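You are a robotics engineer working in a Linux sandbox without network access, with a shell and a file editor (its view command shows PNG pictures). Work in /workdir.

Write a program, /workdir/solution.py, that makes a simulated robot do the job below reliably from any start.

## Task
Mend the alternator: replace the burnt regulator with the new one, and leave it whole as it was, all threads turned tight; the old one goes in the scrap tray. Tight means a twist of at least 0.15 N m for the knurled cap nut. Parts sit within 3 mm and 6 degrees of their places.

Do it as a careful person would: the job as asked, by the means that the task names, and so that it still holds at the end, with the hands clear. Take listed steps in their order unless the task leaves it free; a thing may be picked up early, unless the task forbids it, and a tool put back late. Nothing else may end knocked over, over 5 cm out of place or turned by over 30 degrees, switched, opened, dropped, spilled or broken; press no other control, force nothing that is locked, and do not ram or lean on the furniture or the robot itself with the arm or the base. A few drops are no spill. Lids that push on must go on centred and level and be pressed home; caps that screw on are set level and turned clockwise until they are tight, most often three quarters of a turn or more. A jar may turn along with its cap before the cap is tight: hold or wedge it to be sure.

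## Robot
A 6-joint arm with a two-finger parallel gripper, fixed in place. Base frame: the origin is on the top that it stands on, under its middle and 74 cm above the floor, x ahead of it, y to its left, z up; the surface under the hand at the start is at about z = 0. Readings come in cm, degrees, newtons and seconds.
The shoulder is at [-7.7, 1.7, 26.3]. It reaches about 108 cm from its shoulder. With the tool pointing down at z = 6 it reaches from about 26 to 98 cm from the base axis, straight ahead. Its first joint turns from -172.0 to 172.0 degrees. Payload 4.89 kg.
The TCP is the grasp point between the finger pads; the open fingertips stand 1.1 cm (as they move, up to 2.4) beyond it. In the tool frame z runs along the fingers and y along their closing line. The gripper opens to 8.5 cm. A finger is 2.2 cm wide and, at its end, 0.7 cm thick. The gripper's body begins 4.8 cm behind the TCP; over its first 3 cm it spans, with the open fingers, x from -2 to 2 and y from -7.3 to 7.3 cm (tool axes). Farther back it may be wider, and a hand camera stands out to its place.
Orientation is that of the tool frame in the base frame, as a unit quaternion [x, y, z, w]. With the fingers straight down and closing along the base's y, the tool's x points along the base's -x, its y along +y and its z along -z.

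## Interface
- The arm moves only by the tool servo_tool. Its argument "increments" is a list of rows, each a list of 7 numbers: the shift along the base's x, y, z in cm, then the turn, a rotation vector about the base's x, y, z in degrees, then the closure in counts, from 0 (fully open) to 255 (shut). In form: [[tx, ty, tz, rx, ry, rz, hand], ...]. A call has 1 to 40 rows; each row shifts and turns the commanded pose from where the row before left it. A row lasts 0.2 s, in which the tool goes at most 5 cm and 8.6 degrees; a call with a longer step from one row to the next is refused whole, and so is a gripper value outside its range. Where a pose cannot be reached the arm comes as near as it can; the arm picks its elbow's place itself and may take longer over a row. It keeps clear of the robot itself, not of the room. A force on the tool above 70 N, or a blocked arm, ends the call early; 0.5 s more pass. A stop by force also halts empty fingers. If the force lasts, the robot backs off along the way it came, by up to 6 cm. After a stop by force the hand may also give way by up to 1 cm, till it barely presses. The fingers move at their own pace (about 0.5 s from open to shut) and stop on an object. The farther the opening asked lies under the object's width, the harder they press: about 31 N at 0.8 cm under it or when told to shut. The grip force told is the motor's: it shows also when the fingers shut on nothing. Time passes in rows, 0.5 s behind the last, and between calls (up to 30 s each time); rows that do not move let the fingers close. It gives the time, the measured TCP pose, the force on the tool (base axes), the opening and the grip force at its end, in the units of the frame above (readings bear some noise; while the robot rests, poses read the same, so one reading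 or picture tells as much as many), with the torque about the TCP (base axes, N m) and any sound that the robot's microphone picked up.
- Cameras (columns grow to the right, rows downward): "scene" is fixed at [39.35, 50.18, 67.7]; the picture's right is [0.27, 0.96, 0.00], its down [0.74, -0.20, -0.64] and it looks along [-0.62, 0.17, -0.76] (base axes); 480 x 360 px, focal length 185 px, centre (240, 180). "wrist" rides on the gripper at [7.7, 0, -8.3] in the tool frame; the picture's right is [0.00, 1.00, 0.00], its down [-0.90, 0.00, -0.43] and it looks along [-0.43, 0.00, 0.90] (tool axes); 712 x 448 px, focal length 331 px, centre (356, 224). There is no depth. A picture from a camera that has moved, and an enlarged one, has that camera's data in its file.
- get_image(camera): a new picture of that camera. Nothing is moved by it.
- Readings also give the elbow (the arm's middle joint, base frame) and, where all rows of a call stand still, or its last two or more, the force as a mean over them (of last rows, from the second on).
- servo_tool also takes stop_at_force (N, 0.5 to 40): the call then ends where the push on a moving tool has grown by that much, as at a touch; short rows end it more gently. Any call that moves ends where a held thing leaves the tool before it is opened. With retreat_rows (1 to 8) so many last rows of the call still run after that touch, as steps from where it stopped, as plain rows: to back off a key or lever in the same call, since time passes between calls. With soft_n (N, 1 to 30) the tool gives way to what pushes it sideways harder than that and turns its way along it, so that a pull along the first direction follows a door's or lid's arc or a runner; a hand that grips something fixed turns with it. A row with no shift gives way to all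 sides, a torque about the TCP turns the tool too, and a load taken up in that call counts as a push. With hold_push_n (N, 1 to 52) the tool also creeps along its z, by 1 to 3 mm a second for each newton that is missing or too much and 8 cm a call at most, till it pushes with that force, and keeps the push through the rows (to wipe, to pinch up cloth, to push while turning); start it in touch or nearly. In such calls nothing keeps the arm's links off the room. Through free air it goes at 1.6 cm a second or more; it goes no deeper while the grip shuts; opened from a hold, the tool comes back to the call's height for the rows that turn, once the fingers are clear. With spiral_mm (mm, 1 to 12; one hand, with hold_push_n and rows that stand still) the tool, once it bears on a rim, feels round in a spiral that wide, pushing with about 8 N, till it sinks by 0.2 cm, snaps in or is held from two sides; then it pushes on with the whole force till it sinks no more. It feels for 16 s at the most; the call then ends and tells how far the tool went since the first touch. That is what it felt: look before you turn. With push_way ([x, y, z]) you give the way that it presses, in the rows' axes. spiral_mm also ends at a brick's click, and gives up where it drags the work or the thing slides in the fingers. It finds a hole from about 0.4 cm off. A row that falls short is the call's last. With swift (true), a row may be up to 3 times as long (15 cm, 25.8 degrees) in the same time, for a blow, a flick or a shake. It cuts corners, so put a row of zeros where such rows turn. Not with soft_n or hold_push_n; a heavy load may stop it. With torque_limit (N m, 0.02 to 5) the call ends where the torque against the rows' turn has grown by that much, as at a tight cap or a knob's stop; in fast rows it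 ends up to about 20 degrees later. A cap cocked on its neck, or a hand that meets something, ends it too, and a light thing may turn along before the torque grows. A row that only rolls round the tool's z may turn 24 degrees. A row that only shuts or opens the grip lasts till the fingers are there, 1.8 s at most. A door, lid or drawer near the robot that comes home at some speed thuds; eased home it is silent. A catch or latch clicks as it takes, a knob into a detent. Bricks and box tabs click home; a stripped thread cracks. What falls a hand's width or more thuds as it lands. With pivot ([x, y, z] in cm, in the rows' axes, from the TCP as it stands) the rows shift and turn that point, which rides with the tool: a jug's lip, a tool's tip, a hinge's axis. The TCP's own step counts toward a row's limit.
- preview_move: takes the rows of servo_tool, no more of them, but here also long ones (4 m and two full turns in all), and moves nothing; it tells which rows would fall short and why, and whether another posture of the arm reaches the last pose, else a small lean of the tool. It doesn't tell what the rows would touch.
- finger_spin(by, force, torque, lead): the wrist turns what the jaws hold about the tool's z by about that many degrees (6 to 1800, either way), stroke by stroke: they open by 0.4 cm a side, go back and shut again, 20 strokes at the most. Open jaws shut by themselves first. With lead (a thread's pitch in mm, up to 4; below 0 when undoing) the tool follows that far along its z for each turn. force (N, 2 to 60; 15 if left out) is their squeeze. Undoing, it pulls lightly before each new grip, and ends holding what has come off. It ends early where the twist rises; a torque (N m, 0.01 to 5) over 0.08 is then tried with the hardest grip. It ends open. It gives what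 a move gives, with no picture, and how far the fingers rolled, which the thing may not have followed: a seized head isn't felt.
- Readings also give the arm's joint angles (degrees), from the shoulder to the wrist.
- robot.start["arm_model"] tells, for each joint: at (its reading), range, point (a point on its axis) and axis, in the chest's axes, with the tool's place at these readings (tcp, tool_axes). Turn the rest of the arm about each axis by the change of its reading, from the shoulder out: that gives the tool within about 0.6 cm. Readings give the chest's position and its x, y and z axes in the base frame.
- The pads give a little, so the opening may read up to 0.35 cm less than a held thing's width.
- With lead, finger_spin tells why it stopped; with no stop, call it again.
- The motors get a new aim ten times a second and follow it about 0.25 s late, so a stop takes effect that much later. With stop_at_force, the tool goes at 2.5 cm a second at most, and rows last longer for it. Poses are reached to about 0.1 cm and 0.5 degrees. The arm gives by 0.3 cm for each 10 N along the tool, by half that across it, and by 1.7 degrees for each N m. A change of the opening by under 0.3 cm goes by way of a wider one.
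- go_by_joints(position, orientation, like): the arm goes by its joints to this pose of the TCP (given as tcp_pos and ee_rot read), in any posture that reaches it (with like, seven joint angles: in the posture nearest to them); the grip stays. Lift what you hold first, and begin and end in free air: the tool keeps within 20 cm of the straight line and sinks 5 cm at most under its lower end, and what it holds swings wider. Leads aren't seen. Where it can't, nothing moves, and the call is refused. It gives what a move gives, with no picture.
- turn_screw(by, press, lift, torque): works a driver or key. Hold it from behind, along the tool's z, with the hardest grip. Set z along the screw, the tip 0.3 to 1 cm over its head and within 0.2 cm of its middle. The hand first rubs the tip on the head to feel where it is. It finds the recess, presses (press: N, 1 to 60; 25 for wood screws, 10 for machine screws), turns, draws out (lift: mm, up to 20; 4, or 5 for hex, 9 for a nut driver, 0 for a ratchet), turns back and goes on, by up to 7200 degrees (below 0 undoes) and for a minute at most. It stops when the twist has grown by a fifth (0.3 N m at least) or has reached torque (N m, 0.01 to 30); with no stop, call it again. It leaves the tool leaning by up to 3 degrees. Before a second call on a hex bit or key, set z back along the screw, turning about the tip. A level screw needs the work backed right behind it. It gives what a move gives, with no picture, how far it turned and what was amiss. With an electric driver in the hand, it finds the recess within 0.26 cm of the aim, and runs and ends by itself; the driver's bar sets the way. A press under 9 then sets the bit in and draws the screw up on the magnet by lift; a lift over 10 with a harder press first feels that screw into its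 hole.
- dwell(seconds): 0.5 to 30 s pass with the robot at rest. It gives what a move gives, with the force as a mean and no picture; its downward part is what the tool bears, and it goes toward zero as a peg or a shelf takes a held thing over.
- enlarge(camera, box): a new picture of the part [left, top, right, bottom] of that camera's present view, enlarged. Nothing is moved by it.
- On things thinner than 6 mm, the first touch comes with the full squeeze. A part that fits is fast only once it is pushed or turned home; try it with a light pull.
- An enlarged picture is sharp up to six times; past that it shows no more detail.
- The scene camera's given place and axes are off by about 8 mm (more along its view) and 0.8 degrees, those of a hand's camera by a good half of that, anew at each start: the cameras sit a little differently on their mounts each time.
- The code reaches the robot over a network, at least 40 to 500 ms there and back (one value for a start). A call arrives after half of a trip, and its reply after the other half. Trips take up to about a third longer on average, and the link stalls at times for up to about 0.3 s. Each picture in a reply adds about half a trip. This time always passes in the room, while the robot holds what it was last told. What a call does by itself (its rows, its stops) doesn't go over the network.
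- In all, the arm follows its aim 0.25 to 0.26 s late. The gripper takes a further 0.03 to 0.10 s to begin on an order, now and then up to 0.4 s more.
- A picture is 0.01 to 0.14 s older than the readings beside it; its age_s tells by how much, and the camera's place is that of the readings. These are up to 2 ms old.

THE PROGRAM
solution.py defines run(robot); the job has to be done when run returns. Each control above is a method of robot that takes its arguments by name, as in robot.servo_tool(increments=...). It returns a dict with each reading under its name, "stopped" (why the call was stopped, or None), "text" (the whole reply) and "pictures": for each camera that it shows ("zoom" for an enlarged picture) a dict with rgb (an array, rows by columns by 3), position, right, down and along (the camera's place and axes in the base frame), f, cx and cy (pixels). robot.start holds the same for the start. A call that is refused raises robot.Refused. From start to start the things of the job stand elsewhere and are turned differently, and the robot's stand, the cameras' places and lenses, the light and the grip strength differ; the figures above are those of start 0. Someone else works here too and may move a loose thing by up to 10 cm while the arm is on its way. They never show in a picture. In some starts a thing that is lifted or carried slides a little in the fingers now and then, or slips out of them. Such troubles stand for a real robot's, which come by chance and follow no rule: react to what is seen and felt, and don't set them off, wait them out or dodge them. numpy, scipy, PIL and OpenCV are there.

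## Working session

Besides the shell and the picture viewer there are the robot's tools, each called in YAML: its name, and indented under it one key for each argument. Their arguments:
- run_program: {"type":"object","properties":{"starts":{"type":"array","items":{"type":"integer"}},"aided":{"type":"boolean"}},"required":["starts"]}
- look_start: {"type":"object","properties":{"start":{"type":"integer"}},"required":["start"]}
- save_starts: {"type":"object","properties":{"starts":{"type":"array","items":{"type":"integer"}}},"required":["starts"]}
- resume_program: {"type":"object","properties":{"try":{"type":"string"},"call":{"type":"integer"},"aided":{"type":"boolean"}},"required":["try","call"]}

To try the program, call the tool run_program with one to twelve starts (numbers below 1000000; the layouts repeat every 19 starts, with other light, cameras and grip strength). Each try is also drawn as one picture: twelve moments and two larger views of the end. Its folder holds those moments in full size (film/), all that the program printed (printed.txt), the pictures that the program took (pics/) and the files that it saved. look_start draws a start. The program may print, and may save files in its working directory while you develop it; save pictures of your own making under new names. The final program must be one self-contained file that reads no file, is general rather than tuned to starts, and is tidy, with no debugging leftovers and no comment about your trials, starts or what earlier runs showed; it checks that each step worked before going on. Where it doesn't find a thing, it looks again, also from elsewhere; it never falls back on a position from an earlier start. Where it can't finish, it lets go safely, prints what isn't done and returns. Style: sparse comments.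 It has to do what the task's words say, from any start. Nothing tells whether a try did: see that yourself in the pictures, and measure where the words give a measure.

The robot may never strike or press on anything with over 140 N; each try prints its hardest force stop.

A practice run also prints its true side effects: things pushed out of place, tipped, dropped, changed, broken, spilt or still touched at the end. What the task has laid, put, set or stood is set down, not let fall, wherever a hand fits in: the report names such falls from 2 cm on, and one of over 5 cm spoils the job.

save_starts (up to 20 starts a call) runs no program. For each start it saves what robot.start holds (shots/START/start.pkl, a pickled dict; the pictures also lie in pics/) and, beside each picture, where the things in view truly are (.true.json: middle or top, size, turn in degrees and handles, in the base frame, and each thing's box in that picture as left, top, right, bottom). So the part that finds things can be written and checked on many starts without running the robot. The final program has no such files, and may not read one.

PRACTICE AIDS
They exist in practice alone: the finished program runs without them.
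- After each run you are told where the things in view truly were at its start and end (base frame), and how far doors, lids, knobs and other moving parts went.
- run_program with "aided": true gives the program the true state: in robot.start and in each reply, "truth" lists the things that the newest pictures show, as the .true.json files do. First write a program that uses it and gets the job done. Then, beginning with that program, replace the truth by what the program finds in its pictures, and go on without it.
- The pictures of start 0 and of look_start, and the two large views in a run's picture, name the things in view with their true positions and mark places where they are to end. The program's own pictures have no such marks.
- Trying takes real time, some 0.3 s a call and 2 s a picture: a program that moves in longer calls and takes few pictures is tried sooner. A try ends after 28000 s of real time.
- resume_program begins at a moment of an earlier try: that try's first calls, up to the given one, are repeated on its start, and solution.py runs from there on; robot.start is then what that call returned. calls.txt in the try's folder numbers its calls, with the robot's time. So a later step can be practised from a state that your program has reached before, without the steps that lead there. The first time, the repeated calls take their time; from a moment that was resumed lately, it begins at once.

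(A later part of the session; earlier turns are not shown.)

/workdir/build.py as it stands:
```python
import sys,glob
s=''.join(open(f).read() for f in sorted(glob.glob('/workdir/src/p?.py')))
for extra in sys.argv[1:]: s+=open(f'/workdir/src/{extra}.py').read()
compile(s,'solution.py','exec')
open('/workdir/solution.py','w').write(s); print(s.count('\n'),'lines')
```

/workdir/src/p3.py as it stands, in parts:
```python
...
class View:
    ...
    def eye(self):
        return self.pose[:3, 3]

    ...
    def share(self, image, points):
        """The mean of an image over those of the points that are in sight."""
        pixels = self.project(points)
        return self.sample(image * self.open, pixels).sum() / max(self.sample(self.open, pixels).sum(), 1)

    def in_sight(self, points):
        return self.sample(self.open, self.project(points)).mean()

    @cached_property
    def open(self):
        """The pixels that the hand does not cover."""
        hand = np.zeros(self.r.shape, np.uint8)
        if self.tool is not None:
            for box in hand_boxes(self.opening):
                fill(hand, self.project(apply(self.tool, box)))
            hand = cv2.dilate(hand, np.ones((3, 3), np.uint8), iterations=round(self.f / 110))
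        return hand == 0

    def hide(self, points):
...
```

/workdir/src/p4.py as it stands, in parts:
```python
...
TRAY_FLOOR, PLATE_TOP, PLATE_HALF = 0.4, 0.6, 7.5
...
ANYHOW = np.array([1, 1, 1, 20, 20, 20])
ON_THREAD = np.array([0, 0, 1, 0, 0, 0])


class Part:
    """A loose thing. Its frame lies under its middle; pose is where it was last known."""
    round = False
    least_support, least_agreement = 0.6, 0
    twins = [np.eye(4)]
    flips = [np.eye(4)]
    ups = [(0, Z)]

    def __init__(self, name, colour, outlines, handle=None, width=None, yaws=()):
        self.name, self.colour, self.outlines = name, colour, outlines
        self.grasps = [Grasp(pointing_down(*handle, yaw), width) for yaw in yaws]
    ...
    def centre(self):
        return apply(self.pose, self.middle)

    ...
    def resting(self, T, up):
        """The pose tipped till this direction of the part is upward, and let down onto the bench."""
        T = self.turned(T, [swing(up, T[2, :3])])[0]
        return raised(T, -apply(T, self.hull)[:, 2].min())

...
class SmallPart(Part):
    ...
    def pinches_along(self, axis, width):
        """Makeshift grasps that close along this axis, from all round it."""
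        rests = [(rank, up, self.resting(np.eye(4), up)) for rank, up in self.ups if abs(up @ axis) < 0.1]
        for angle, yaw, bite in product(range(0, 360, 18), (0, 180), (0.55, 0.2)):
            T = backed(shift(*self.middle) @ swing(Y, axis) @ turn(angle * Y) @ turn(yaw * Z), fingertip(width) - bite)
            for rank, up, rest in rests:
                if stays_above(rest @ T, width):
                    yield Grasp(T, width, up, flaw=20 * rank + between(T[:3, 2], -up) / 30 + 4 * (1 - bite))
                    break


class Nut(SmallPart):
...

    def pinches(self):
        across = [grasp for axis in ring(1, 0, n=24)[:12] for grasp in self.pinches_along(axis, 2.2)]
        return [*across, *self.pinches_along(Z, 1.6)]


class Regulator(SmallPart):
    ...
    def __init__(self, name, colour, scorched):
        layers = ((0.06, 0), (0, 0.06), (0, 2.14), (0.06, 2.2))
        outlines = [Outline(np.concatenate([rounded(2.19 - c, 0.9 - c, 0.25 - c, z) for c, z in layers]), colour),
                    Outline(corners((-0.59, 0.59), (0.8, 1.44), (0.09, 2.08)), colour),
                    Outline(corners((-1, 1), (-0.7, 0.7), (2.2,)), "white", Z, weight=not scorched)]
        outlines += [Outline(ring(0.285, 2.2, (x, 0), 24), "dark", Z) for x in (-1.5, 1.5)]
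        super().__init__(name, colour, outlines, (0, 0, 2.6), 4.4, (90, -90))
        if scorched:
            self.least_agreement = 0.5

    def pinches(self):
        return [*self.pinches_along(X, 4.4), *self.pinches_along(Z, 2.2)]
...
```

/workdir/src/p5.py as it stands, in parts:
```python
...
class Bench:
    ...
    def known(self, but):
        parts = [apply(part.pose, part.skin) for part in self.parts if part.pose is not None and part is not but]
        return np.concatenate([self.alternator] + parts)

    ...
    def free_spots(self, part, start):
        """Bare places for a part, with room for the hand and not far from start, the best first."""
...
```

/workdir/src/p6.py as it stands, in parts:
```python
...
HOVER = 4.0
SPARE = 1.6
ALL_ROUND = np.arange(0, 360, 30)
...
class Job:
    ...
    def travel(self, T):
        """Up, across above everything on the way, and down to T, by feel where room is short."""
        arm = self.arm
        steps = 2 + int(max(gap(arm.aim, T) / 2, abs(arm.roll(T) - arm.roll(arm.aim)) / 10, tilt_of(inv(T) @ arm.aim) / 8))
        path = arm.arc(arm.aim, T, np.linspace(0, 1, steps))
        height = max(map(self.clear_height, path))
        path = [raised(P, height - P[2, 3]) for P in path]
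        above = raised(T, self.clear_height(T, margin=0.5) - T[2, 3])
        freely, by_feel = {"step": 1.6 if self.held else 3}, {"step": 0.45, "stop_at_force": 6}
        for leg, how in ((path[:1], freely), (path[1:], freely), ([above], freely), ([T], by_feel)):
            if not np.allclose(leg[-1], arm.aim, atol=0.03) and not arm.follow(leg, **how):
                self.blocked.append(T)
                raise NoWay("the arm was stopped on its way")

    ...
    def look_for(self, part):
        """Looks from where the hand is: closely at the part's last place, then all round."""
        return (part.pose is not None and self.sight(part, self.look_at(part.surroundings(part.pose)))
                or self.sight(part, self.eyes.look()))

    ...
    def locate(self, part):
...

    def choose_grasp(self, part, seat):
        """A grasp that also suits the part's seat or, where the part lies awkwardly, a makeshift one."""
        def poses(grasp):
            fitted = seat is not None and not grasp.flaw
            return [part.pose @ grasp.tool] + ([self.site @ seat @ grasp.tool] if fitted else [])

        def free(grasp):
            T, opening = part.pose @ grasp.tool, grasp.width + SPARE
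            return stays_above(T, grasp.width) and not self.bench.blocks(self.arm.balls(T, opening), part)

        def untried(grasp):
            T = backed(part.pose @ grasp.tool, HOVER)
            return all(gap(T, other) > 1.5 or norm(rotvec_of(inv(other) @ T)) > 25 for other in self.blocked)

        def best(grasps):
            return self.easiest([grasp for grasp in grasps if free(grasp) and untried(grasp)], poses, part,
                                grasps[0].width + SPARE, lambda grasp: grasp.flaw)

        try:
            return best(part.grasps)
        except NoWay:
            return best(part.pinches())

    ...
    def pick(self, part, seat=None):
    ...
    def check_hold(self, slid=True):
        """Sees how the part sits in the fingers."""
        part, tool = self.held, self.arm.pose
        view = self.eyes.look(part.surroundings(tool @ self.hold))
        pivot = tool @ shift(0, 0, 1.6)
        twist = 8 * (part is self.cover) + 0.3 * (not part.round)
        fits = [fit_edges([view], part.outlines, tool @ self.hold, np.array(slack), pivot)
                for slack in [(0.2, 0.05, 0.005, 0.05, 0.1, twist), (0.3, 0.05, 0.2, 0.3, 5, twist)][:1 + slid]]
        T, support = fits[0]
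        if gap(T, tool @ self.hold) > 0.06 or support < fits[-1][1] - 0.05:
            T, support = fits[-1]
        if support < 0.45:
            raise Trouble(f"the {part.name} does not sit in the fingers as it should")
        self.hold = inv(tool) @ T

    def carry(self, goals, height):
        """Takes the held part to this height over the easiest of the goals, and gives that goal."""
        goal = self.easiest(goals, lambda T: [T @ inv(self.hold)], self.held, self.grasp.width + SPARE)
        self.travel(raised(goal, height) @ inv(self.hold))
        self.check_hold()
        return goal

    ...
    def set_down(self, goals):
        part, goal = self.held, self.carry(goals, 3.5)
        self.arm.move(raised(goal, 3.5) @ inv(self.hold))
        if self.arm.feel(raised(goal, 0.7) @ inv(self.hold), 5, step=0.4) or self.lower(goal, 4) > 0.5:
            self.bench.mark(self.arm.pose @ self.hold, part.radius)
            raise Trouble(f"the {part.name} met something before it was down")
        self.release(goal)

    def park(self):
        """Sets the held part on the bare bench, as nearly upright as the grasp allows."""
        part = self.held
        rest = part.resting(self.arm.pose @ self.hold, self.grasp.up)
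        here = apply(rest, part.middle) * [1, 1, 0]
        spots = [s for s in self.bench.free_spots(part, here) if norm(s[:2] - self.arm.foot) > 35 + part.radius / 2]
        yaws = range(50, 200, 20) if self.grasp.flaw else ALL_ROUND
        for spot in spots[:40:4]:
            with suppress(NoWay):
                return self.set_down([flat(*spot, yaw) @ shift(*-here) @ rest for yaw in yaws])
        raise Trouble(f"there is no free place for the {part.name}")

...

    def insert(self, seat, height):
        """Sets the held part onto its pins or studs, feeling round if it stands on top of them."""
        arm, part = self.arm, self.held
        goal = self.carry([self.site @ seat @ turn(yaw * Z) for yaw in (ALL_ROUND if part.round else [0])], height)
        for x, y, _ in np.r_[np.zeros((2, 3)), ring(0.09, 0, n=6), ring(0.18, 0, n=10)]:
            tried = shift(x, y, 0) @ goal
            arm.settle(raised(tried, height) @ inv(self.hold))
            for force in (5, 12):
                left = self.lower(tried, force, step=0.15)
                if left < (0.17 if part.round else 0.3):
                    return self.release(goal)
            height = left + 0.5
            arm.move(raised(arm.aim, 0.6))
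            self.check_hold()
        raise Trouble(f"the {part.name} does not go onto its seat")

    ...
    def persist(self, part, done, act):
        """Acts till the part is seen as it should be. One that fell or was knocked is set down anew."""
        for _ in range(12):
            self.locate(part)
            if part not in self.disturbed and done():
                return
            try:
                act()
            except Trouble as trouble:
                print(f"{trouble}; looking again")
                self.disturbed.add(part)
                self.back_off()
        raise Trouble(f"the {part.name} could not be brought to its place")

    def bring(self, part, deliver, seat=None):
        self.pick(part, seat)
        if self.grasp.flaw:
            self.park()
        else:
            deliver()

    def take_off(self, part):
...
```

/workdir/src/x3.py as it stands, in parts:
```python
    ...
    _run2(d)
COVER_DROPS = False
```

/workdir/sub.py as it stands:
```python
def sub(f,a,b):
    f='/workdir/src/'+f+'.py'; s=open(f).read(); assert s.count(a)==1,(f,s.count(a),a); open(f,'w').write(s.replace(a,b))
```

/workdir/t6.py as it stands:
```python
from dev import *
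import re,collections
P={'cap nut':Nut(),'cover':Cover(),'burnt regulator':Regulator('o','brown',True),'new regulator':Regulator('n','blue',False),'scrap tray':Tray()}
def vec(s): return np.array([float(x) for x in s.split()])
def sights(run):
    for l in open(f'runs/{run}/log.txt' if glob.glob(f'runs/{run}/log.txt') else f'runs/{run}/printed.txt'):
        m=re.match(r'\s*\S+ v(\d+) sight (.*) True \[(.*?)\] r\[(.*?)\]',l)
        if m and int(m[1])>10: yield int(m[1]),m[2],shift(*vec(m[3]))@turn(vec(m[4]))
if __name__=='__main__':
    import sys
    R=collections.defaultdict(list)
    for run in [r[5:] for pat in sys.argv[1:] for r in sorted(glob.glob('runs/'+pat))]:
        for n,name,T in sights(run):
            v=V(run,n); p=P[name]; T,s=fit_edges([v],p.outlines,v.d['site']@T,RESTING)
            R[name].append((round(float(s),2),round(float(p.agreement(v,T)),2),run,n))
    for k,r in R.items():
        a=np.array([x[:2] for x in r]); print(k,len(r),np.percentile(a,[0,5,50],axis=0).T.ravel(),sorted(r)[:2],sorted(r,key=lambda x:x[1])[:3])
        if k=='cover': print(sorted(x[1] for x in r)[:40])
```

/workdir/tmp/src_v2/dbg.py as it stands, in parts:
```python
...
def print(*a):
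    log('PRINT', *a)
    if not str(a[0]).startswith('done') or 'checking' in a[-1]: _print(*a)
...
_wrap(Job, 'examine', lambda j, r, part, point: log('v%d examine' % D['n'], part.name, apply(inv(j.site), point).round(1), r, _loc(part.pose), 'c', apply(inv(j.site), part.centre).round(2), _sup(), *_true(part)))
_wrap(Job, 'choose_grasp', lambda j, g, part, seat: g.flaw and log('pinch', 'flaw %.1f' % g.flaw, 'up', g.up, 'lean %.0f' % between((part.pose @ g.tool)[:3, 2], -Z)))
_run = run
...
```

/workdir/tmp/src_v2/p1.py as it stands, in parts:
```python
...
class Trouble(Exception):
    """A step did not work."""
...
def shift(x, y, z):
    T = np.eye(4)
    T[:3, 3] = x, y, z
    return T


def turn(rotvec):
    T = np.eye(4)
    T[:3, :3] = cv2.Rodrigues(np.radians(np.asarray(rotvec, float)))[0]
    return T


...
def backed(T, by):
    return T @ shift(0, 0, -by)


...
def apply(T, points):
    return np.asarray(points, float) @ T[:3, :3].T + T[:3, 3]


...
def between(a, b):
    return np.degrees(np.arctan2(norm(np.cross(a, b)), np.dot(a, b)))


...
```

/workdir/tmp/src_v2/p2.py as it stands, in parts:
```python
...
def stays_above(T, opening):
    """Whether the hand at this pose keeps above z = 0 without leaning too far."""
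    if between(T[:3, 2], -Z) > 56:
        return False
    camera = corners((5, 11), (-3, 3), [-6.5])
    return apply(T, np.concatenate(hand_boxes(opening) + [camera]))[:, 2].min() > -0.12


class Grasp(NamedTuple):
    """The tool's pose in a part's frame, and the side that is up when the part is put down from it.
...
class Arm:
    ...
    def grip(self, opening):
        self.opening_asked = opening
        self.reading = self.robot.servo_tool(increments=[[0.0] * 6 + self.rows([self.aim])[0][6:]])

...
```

run_program:
  starts: [14,15]
  aided: true

```text
start 14: the program ran to its end; ended at 67 s after 420 calls; force stops 0; side effects: none; picture: runs/021_start14/film.png
truly, at the start (base frame, cm): regulator middle [61.7, -36.5, 1.1], turned -156.0 degrees; alternator cover middle [37.0, -21.5, 13.7], turned 0.0 degrees; alt scrap top [60.3, -13.7, 0.4], turned -4.0 degrees; leaflet middle [60.0, 10.3, 13.3], turned 1.0 degrees; scrap tray middle [60.3, -13.7, 1.4], turned -4.0 degrees
truly, at the end (base frame, cm): regulator middle [61.7, -36.5, 1.1], turned -156.0 degrees; alternator cover middle [37.0, -21.5, 13.7], turned 0.0 degrees; alt scrap top [60.3, -13.7, 0.4], turned -4.0 degrees; leaflet middle [60.0, 10.3, 13.3], turned 1.0 degrees; scrap tray middle [60.3, -13.7, 1.4], turned -4.0 degrees
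-3 3:28.2 8:27.0 12:25.2 16:21.2 18:21.0 20:21.0 22:21.2 24:21.0 26:20.2 28:20.2 30:20.2 32:20.2 34:20.2 36:20.2 40:20.2
-43 3:28.2 8:27.0 12:25.2 16:21.0 18:20.8 20:21.0 22:21.0 24:20.8 26:20.2 28:20.2 30:20.2 32:20.2 34:20.2 36:20.2 40:20.2
37 3:28.2 8:27.0 12:25.2 16:21.0 18:20.8 20:21.0 22:21.0 24:20.8 26:20.2 28:20.2 30:20.2 32:20.2 34:20.2 36:20.2 40:20.2
0 3:28.2 8:27.0 12:25.2 16:21.2 18:20.8 20:21.0 22:21.2 24:21.0 26:20.2 28:20.2 30:20.2 32:20.2 34:20.2 36:20.2 40:20.2

start 15: the program ran to its end; ended at 29 s after 420 calls; force stops 0; side effects: none; picture: runs/021_start15/film.png
truly, at the start (base frame, cm): regulator middle [19.1, 61.1, 1.1], turned -20.0 degrees; alternator cover middle [11.5, 47.0, 13.7], turned 90.0 degrees; knurled cap nut middle [11.5, 42.8, 14.9], turned 90.0 degrees; knurled cap nut middle [11.5, 51.2, 14.9], turned 90.0 degrees; alt scrap top [8.0, 65.3, 0.4], turned 64.0 degrees; scrap tray middle [8.0, 65.3, 1.4], turned 64.0 degrees
truly, at the end (base frame, cm): regulator middle [19.1, 61.1, 1.1], turned -20.0 degrees; alternator cover middle [11.5, 47.0, 13.7], turned 90.0 degrees; knurled cap nut middle [11.5, 42.8, 14.9], turned 90.0 degrees; knurled cap nut middle [11.5, 51.2, 14.9], turned 90.0 degrees; alt scrap top [8.0, 65.3, 0.4], turned 64.0 degrees; scrap tray middle [8.0, 65.3, 1.4], turned 64.0 degrees
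74 3:28.2 8:27.2 12:25.8 16:29.2 18:31.0 20:32.5 22:34.0 24:35.0 26:36.0 28:37.0 30:37.8 32:38.2 34:38.8 36:39.0 40:39.5
34 3:28.2 8:27.2 12:25.5 16:21.2 18:20.8 20:21.0 22:21.2 24:20.8 26:20.2 28:20.2 30:20.2 32:20.2 34:20.2 36:20.2 40:20.2
114 3:28.2 8:27.0 12:25.2 16:25.5 18:26.2 20:27.0 22:27.5 24:27.5 26:28.0 28:28.2 30:28.8 32:29.0 34:29.2 36:29.2 40:29.5
0 3:28.0 8:27.0 12:25.0 16:21.0 18:20.8 20:21.0 22:21.0 24:20.8 26:20.2 28:20.2 30:20.2 32:20.2 34:20.2 36:20.2 40:20.2
```

```bash
cd /workdir && mkdir -p tmp/src_v3 && cp src/*.py tmp/src_v3/ && cat > /tmp/e.py <<'E'
import sys; sys.path.insert(0,'/workdir')
from sub import sub
# pinches: cached, best rest
sub('p4','''            for rank, up, rest in rests:
                if stays_above(rest @ T, width):
                    yield Grasp(T, width, up, flaw=20 * rank + between(T[:3, 2], -up) / 30 + 4 * (1 - bite))
                    break
''','''            ways = [Grasp(T, width, up, flaw=REGRASP * rank + between(T[:3, 2], -up) / 30 + 4 * (1 - bite))
                    for rank, up, rest in rests if stays_above(rest @ T, width)]
            yield from sorted(ways, key=lambda grasp: grasp.flaw)[:1]
''')
sub('p4','''ON_THREAD = np.array([0, 0, 1, 0, 0, 0])
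''','''ON_THREAD = np.array([0, 0, 1, 0, 0, 0])
REGRASP = 20
''')
sub('p4','''    """A loose thing. Its frame lies under its middle; pose is where it was last known."""''',
'''    """A loose thing. Its frame lies under its middle; pose is where it was last known.
    ups are the sides that can be up, each with the number of regrasps that set it upright."""''')
sub('p4','''    def pinches(self):
        across''','''    @cached_property
    def pinches(self):
        across''')
sub('p4','''    def pinches(self):
        return [*self.pinches_along(X''','''    @cached_property
    def pinches(self):
        return [*self.pinches_along(X''')
sub('p4','''    def pinches(self):
        return [Grasp(''','''    @cached_property
    def pinches(self):
        return [Grasp(''')
sub('p4','''            self.least_agreement = 0.5
''','''            self.least_agreement = 0.5
            self.ups = [(0, up) for _, up in self.ups]
''')
sub('p6','''    def choose_grasp(self, part, seat):
        """A grasp that also suits the part's seat or, where the part lies awkwardly, a makeshift one."""
        def poses(grasp):
            fitted = seat is not None and not grasp.flaw
            return [part.pose @ grasp.tool] + ([self.site @ seat @ grasp.tool] if fitted else [])

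        def free(grasp):
            T, opening = part.pose @ grasp.tool, grasp.width + SPARE
''','''    def choose_grasp(self, part, pose, seat=None):
        """A grasp that also suits the part's seat or, where the part lies awkwardly, a makeshift one."""
        def poses(grasp):
            fitted = seat is not None and not grasp.flaw
            return [pose @ grasp.tool] + ([self.site @ seat @ grasp.tool] if fitted else [])

        def free(grasp):
            T, opening = pose @ grasp.tool, grasp.width + SPARE
''')
sub('p6','T = backed(part.pose @ grasp.tool, HOVER)\n            return all','T = backed(pose @ grasp.tool, HOVER)\n            return all')
sub('p6','best(part.pinches())','best(part.pinches)')
sub('p6','''        arm = self.arm
        for _ in range(5):
            self.grasp = grasp = self.choose_grasp(part, seat)
            planned = part.pose
            arm.grip(grasp.width + SPARE)
            self.travel(backed(planned @ grasp.tool, HOVER))
            if not self.look_for(part):
                self.locate(part)
''','''        arm, hidden = self.arm, False
        for _ in range(5):
            planned = part.pose
            self.grasp = grasp = self.choose_grasp(part, planned, seat)
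            arm.grip(grasp.width + SPARE)
            self.travel(backed(planned @ grasp.tool, HOVER))
            if not self.look_for(part) and not hidden:
                self.locate(part)
                hidden = norm(apply(planned, part.middle) - part.centre) < 0.3
''')
sub('p6','''        if support < 0.45:
            raise Trouble(f"the {part.name} does not sit in the fingers as it should")
        self.hold = inv(tool) @ T
''','''        if support > 0.45:
            self.hold = inv(tool) @ T
        elif slid:
            raise Trouble(f"the {part.name} does not sit in the fingers as it should")
''')
a=open('/workdir/src/p6.py').read()
i=a.index('    def park(self):'); j=a.index('    def insert(self')
sub('p6',a[i:j],'''    def laid(self, place):
        """Poses of the held part resting at this place, as nearly upright as the grasp allows."""
        rest = self.held.resting(np.eye(4), self.grasp.up)
        rest = shift(*-apply(rest, self.held.middle)[:2], 0) @ rest
        return [place @ turn(yaw * Z) @ rest for yaw in ALL_ROUND]

    def park(self):
        """Sets the held part on the bare bench. One that is not yet upright must lie so that it can be righted."""
        def helps(T):
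            with suppress(NoWay):
                return self.grasp.flaw < REGRASP or self.choose_grasp(part, T).flaw < self.grasp.flaw - REGRASP / 2

        part = self.held
        spots = self.bench.free_spots(part, apply(self.arm.pose @ self.hold, part.middle))
        spots.sort(key=lambda spot: norm(spot[:2] - self.arm.foot) < 40 + part.radius / 2)
        for spot in spots[:80:4]:
            with suppress(NoWay):
                return self.set_down(list(filter(helps, self.laid(shift(*spot)))))
        raise Trouble(f"there is no free place for the {part.name}")

    def scrap(self):
        self.locate(self.tray)
        self.set_down([T for x in (0, -1, 1) for T in self.laid(self.tray.pose @ shift(x, 0, TRAY_FLOOR))])

    def make_room(self, part):
        """Moves away the loose parts that lie close beside this one."""
        for other in self.nuts + [self.cover, self.new]:
            apart = cdist(apply(other.pose, other.skin), apply(part.pose, part.skin)).min()
            if other is not part and apart < 2.5 and max(part.centre[2], other.centre[2]) < 2.5:
                self.locate(other)
                try:
                    self.pick(other)
                except NoWay:
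                    continue
                self.park()
                self.locate(part)

''')
sub('p6','''        arm, part = self.arm, self.held
        goal = self.carry([self.site''','''        arm, part = self.arm, self.held
        if self.grasp.flaw:
            return self.park()
        goal = self.carry([self.site''')
sub('p6','''        self.pick(part, seat)
        if self.grasp.flaw:
            self.park()
        else:
            deliver()
''','''        if part in self.disturbed and part is not self.cover and not self.blocked:
            self.make_room(part)
        self.pick(part, seat)
        deliver()
''')
sub('p6','''                self.disturbed.add(part)
''','''                self.disturbed |= {part, self.held}
''')
sub('p6','for _ in range(12):\n            self.locate(part)','for _ in range(16):\n            self.locate(part)')
sub('dbg',"lambda j, g, part, seat: g.flaw and log('pinch', 'flaw %.1f' % g.flaw, 'up', g.up, 'lean %.0f' % between((part.pose @ g.tool)","lambda j, g, part, pose, *a: g.flaw and a and log('pinch', 'flaw %.1f' % g.flaw, 'up', g.up, 'lean %.0f' % between((pose @ g.tool)")
E
python3 /tmp/e.py; sed -i 's/^COVER_DROPS = False/COVER_DROPS = True/' src/x3.py; python3 - <<'E'
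from t6 import *
for k,p in P.items():
    if 'tray' not in k:
        t=time.time(); print(k,len(p.pinches),round(time.time()-t,2), np.bincount([int(g.flaw//20) for g in p.pinches]))
E
```

```text
cap nut 944 0.23 [192 584 168]
cover 36 0.0 [36]
burnt regulator 124 0.02 [124]
new regulator 124 0.02 [24 34 66]
```

```bash
cd /workdir && cat > /tmp/e.py <<'E'
import sys; sys.path.insert(0,'/workdir')
from sub import sub
sub('p6',' and not self.blocked:',':')
sub('p6','self.disturbed |= {part, self.held}','self.disturbed |= {part, self.held or part}')
sub('x3','(2 if part is j.new else 1)','(2 if part is j.new else 3 if part is j.cover else 1)')
E
python3 /tmp/e.py; python3 build.py dbg x3
```

```text
1620 lines
```

run_program:
  starts: [14,15,16,17]
  aided: true

```text
start 14: the program ran to its end; ended at 941 s after 443 calls; force stops 0; side effects: none; picture: runs/022_start14/film.png
truly, at the start (base frame, cm): regulator middle [61.7, -36.5, 1.1], turned -156.0 degrees; alternator cover middle [37.0, -21.5, 13.7], turned 0.0 degrees; alt scrap top [60.3, -13.7, 0.4], turned -4.0 degrees; leaflet middle [60.0, 10.3, 13.3], turned 1.0 degrees; scrap tray middle [60.3, -13.7, 1.4], turned -4.0 degrees
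truly, at the end (base frame, cm): regulator middle [61.7, -36.5, 1.1], turned -156.0 degrees; alternator cover middle [43.9, -21.3, 10.5], turned 90.0 degrees; knurled cap nut middle [52.0, -27.0, 0.8], turned 109.0 degrees; burnt regulator middle [37.0, -24.1, 12.1], turned 0.0 degrees; alt scrap top [60.3, -13.7, 0.4], turned -4.0 degrees; leaflet middle [60.0, 10.3, 13.3], turned 1.0 degrees; work gloves middle [21.2, 19.4, 1.3], turned -8.0 degrees
a part slipped out of the fingers; looking again
a part slipped out of the fingers; looking again
a part slipped out of the fingers; looking again
a part slipped out of the fingers; looking again
stopped: the cover is nowhere to be seen
not done: taking off the cover, putting the burnt regulator in the scrap tray, fitting the new regulator, fitting the cover, tightening the cap nuts, checking the scrap tray

start 15: the program ran to its end; ended at 1271 s after 743 calls; force stops 0; side effects: none; picture: runs/022_start15/film.png
truly, at the start (base frame, cm): regulator middle [19.1, 61.1, 1.1], turned -20.0 degrees; alternator cover middle [11.5, 47.0, 13.7], turned 90.0 degrees; knurled cap nut middle [11.5, 42.8, 14.9], turned 90.0 degrees; knurled cap nut middle [11.5, 51.2, 14.9], turned 90.0 degrees; alt scrap top [8.0, 65.3, 0.4], turned 64.0 degrees; scrap tray middle [8.0, 65.3, 1.4], turned 64.0 degrees
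truly, at the end (base frame, cm): regulator middle [14.1, 47.0, 12.1], turned 90.0 degrees; alternator cover middle [-23.1, 49.3, 2.0], turned 92.0 degrees; knurled cap nut middle [26.4, 41.7, 0.8], turned 131.0 degrees; knurled cap nut middle [26.4, 52.5, 0.8], turned 177.0 degrees; burnt regulator middle [7.6, 65.5, 2.6], turned 154.0 degrees; alt scrap top [7.9, 65.3, 0.4], turned 65.0 degrees
a part slipped out of the fingers; looking again
a part slipped out of the fingers; looking again
the fingers met something on their way to the cap nut; looking again
a part slipped out of the fingers; looking again
a part slipped out of the fingers; looking again
a part slipped out of the fingers; looking again
a part slipped out of the fingers; looking again
a part slipped out of the fingers; looking again
stopped: the cover is nowhere to be seen
not done: fitting the cover, tightening the cap nuts, checking the scrap tray

start 16: the program ran to its end; ended at 785 s after 396 calls; force stops 0; side effects: alt cover on the floor; picture: runs/022_start16/film.png
truly, at the start (base frame, cm): regulator middle [18.0, -63.8, 1.1], turned -141.0 degrees; alternator cover middle [23.5, -52.0, 13.7], turned -90.0 degrees; knurled cap nut middle [23.5, -56.2, 14.9], turned -90.0 degrees; alt scrap top [7.7, -73.2, 0.4], turned -79.0 degrees; jerry can middle [67.0, -6.0, 13.5], turned -86.0 degrees
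truly, at the end (base frame, cm): regulator middle [18.0, -63.8, 1.1], turned -141.0 degrees; knurled cap nut middle [29.0, -36.9, 0.8], turned 139.0 degrees; burnt regulator middle [20.9, -52.0, 12.1], turned -90.0 degrees; alt scrap top [7.7, -73.2, 0.4], turned -79.0 degrees; work gloves middle [64.4, -36.1, 1.3], turned -98.0 degrees; leaflet middle [45.4, -77.1, 13.3], turned -92.0 degrees
a part slipped out of the fingers; looking again
a part slipped out of the fingers; looking again
a part slipped out of the fingers; looking again
stopped: the cover is nowhere to be seen
not done: taking off the cover, putting the burnt regulator in the scrap tray, fitting the new regulator, fitting the cover, tightening the cap nuts, checking the scrap tray

start 17: the program ran to its end; ended at 602 s after 217 calls; force stops 0; side effects: none; picture: runs/022_start17/film.png
truly, at the start (base frame, cm): regulator middle [30.8, 60.5, 1.1], turned -30.0 degrees; alternator cover middle [16.5, 52.0, 13.7], turned 90.0 degrees; knurled cap nut middle [16.5, 47.8, 14.9], turned 90.0 degrees; knurled cap nut middle [16.5, 56.2, 14.9], turned 90.0 degrees; alt scrap top [16.2, 76.2, 0.4], turned 6.0 degrees; scrap tray middle [16.2, 76.2, 1.4], turned 6.0 degrees
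truly, at the end (base frame, cm): regulator middle [30.8, 60.5, 1.1], turned -30.0 degrees; alternator cover middle [16.5, 52.0, 13.7], turned 90.0 degrees; knurled cap nut middle [34.6, 30.6, 0.8], turned 174.0 degrees; alt scrap top [16.2, 76.2, 0.4], turned 6.0 degrees; work gloves middle [-24.4, 36.2, 1.3], turned 82.0 degrees; leaflet middle [-14.4, 76.5, 13.3], turned 82.0 degrees
a part slipped out of the fingers; looking again
a part slipped out of the fingers; looking again
stopped: the cap nut is nowhere to be seen
not done: taking off the cap nuts, taking off the cover, putting the burnt regulator in the scrap tray, fitting the new regulator, fitting the cover, tightening the cap nuts, checking the scrap tray
```

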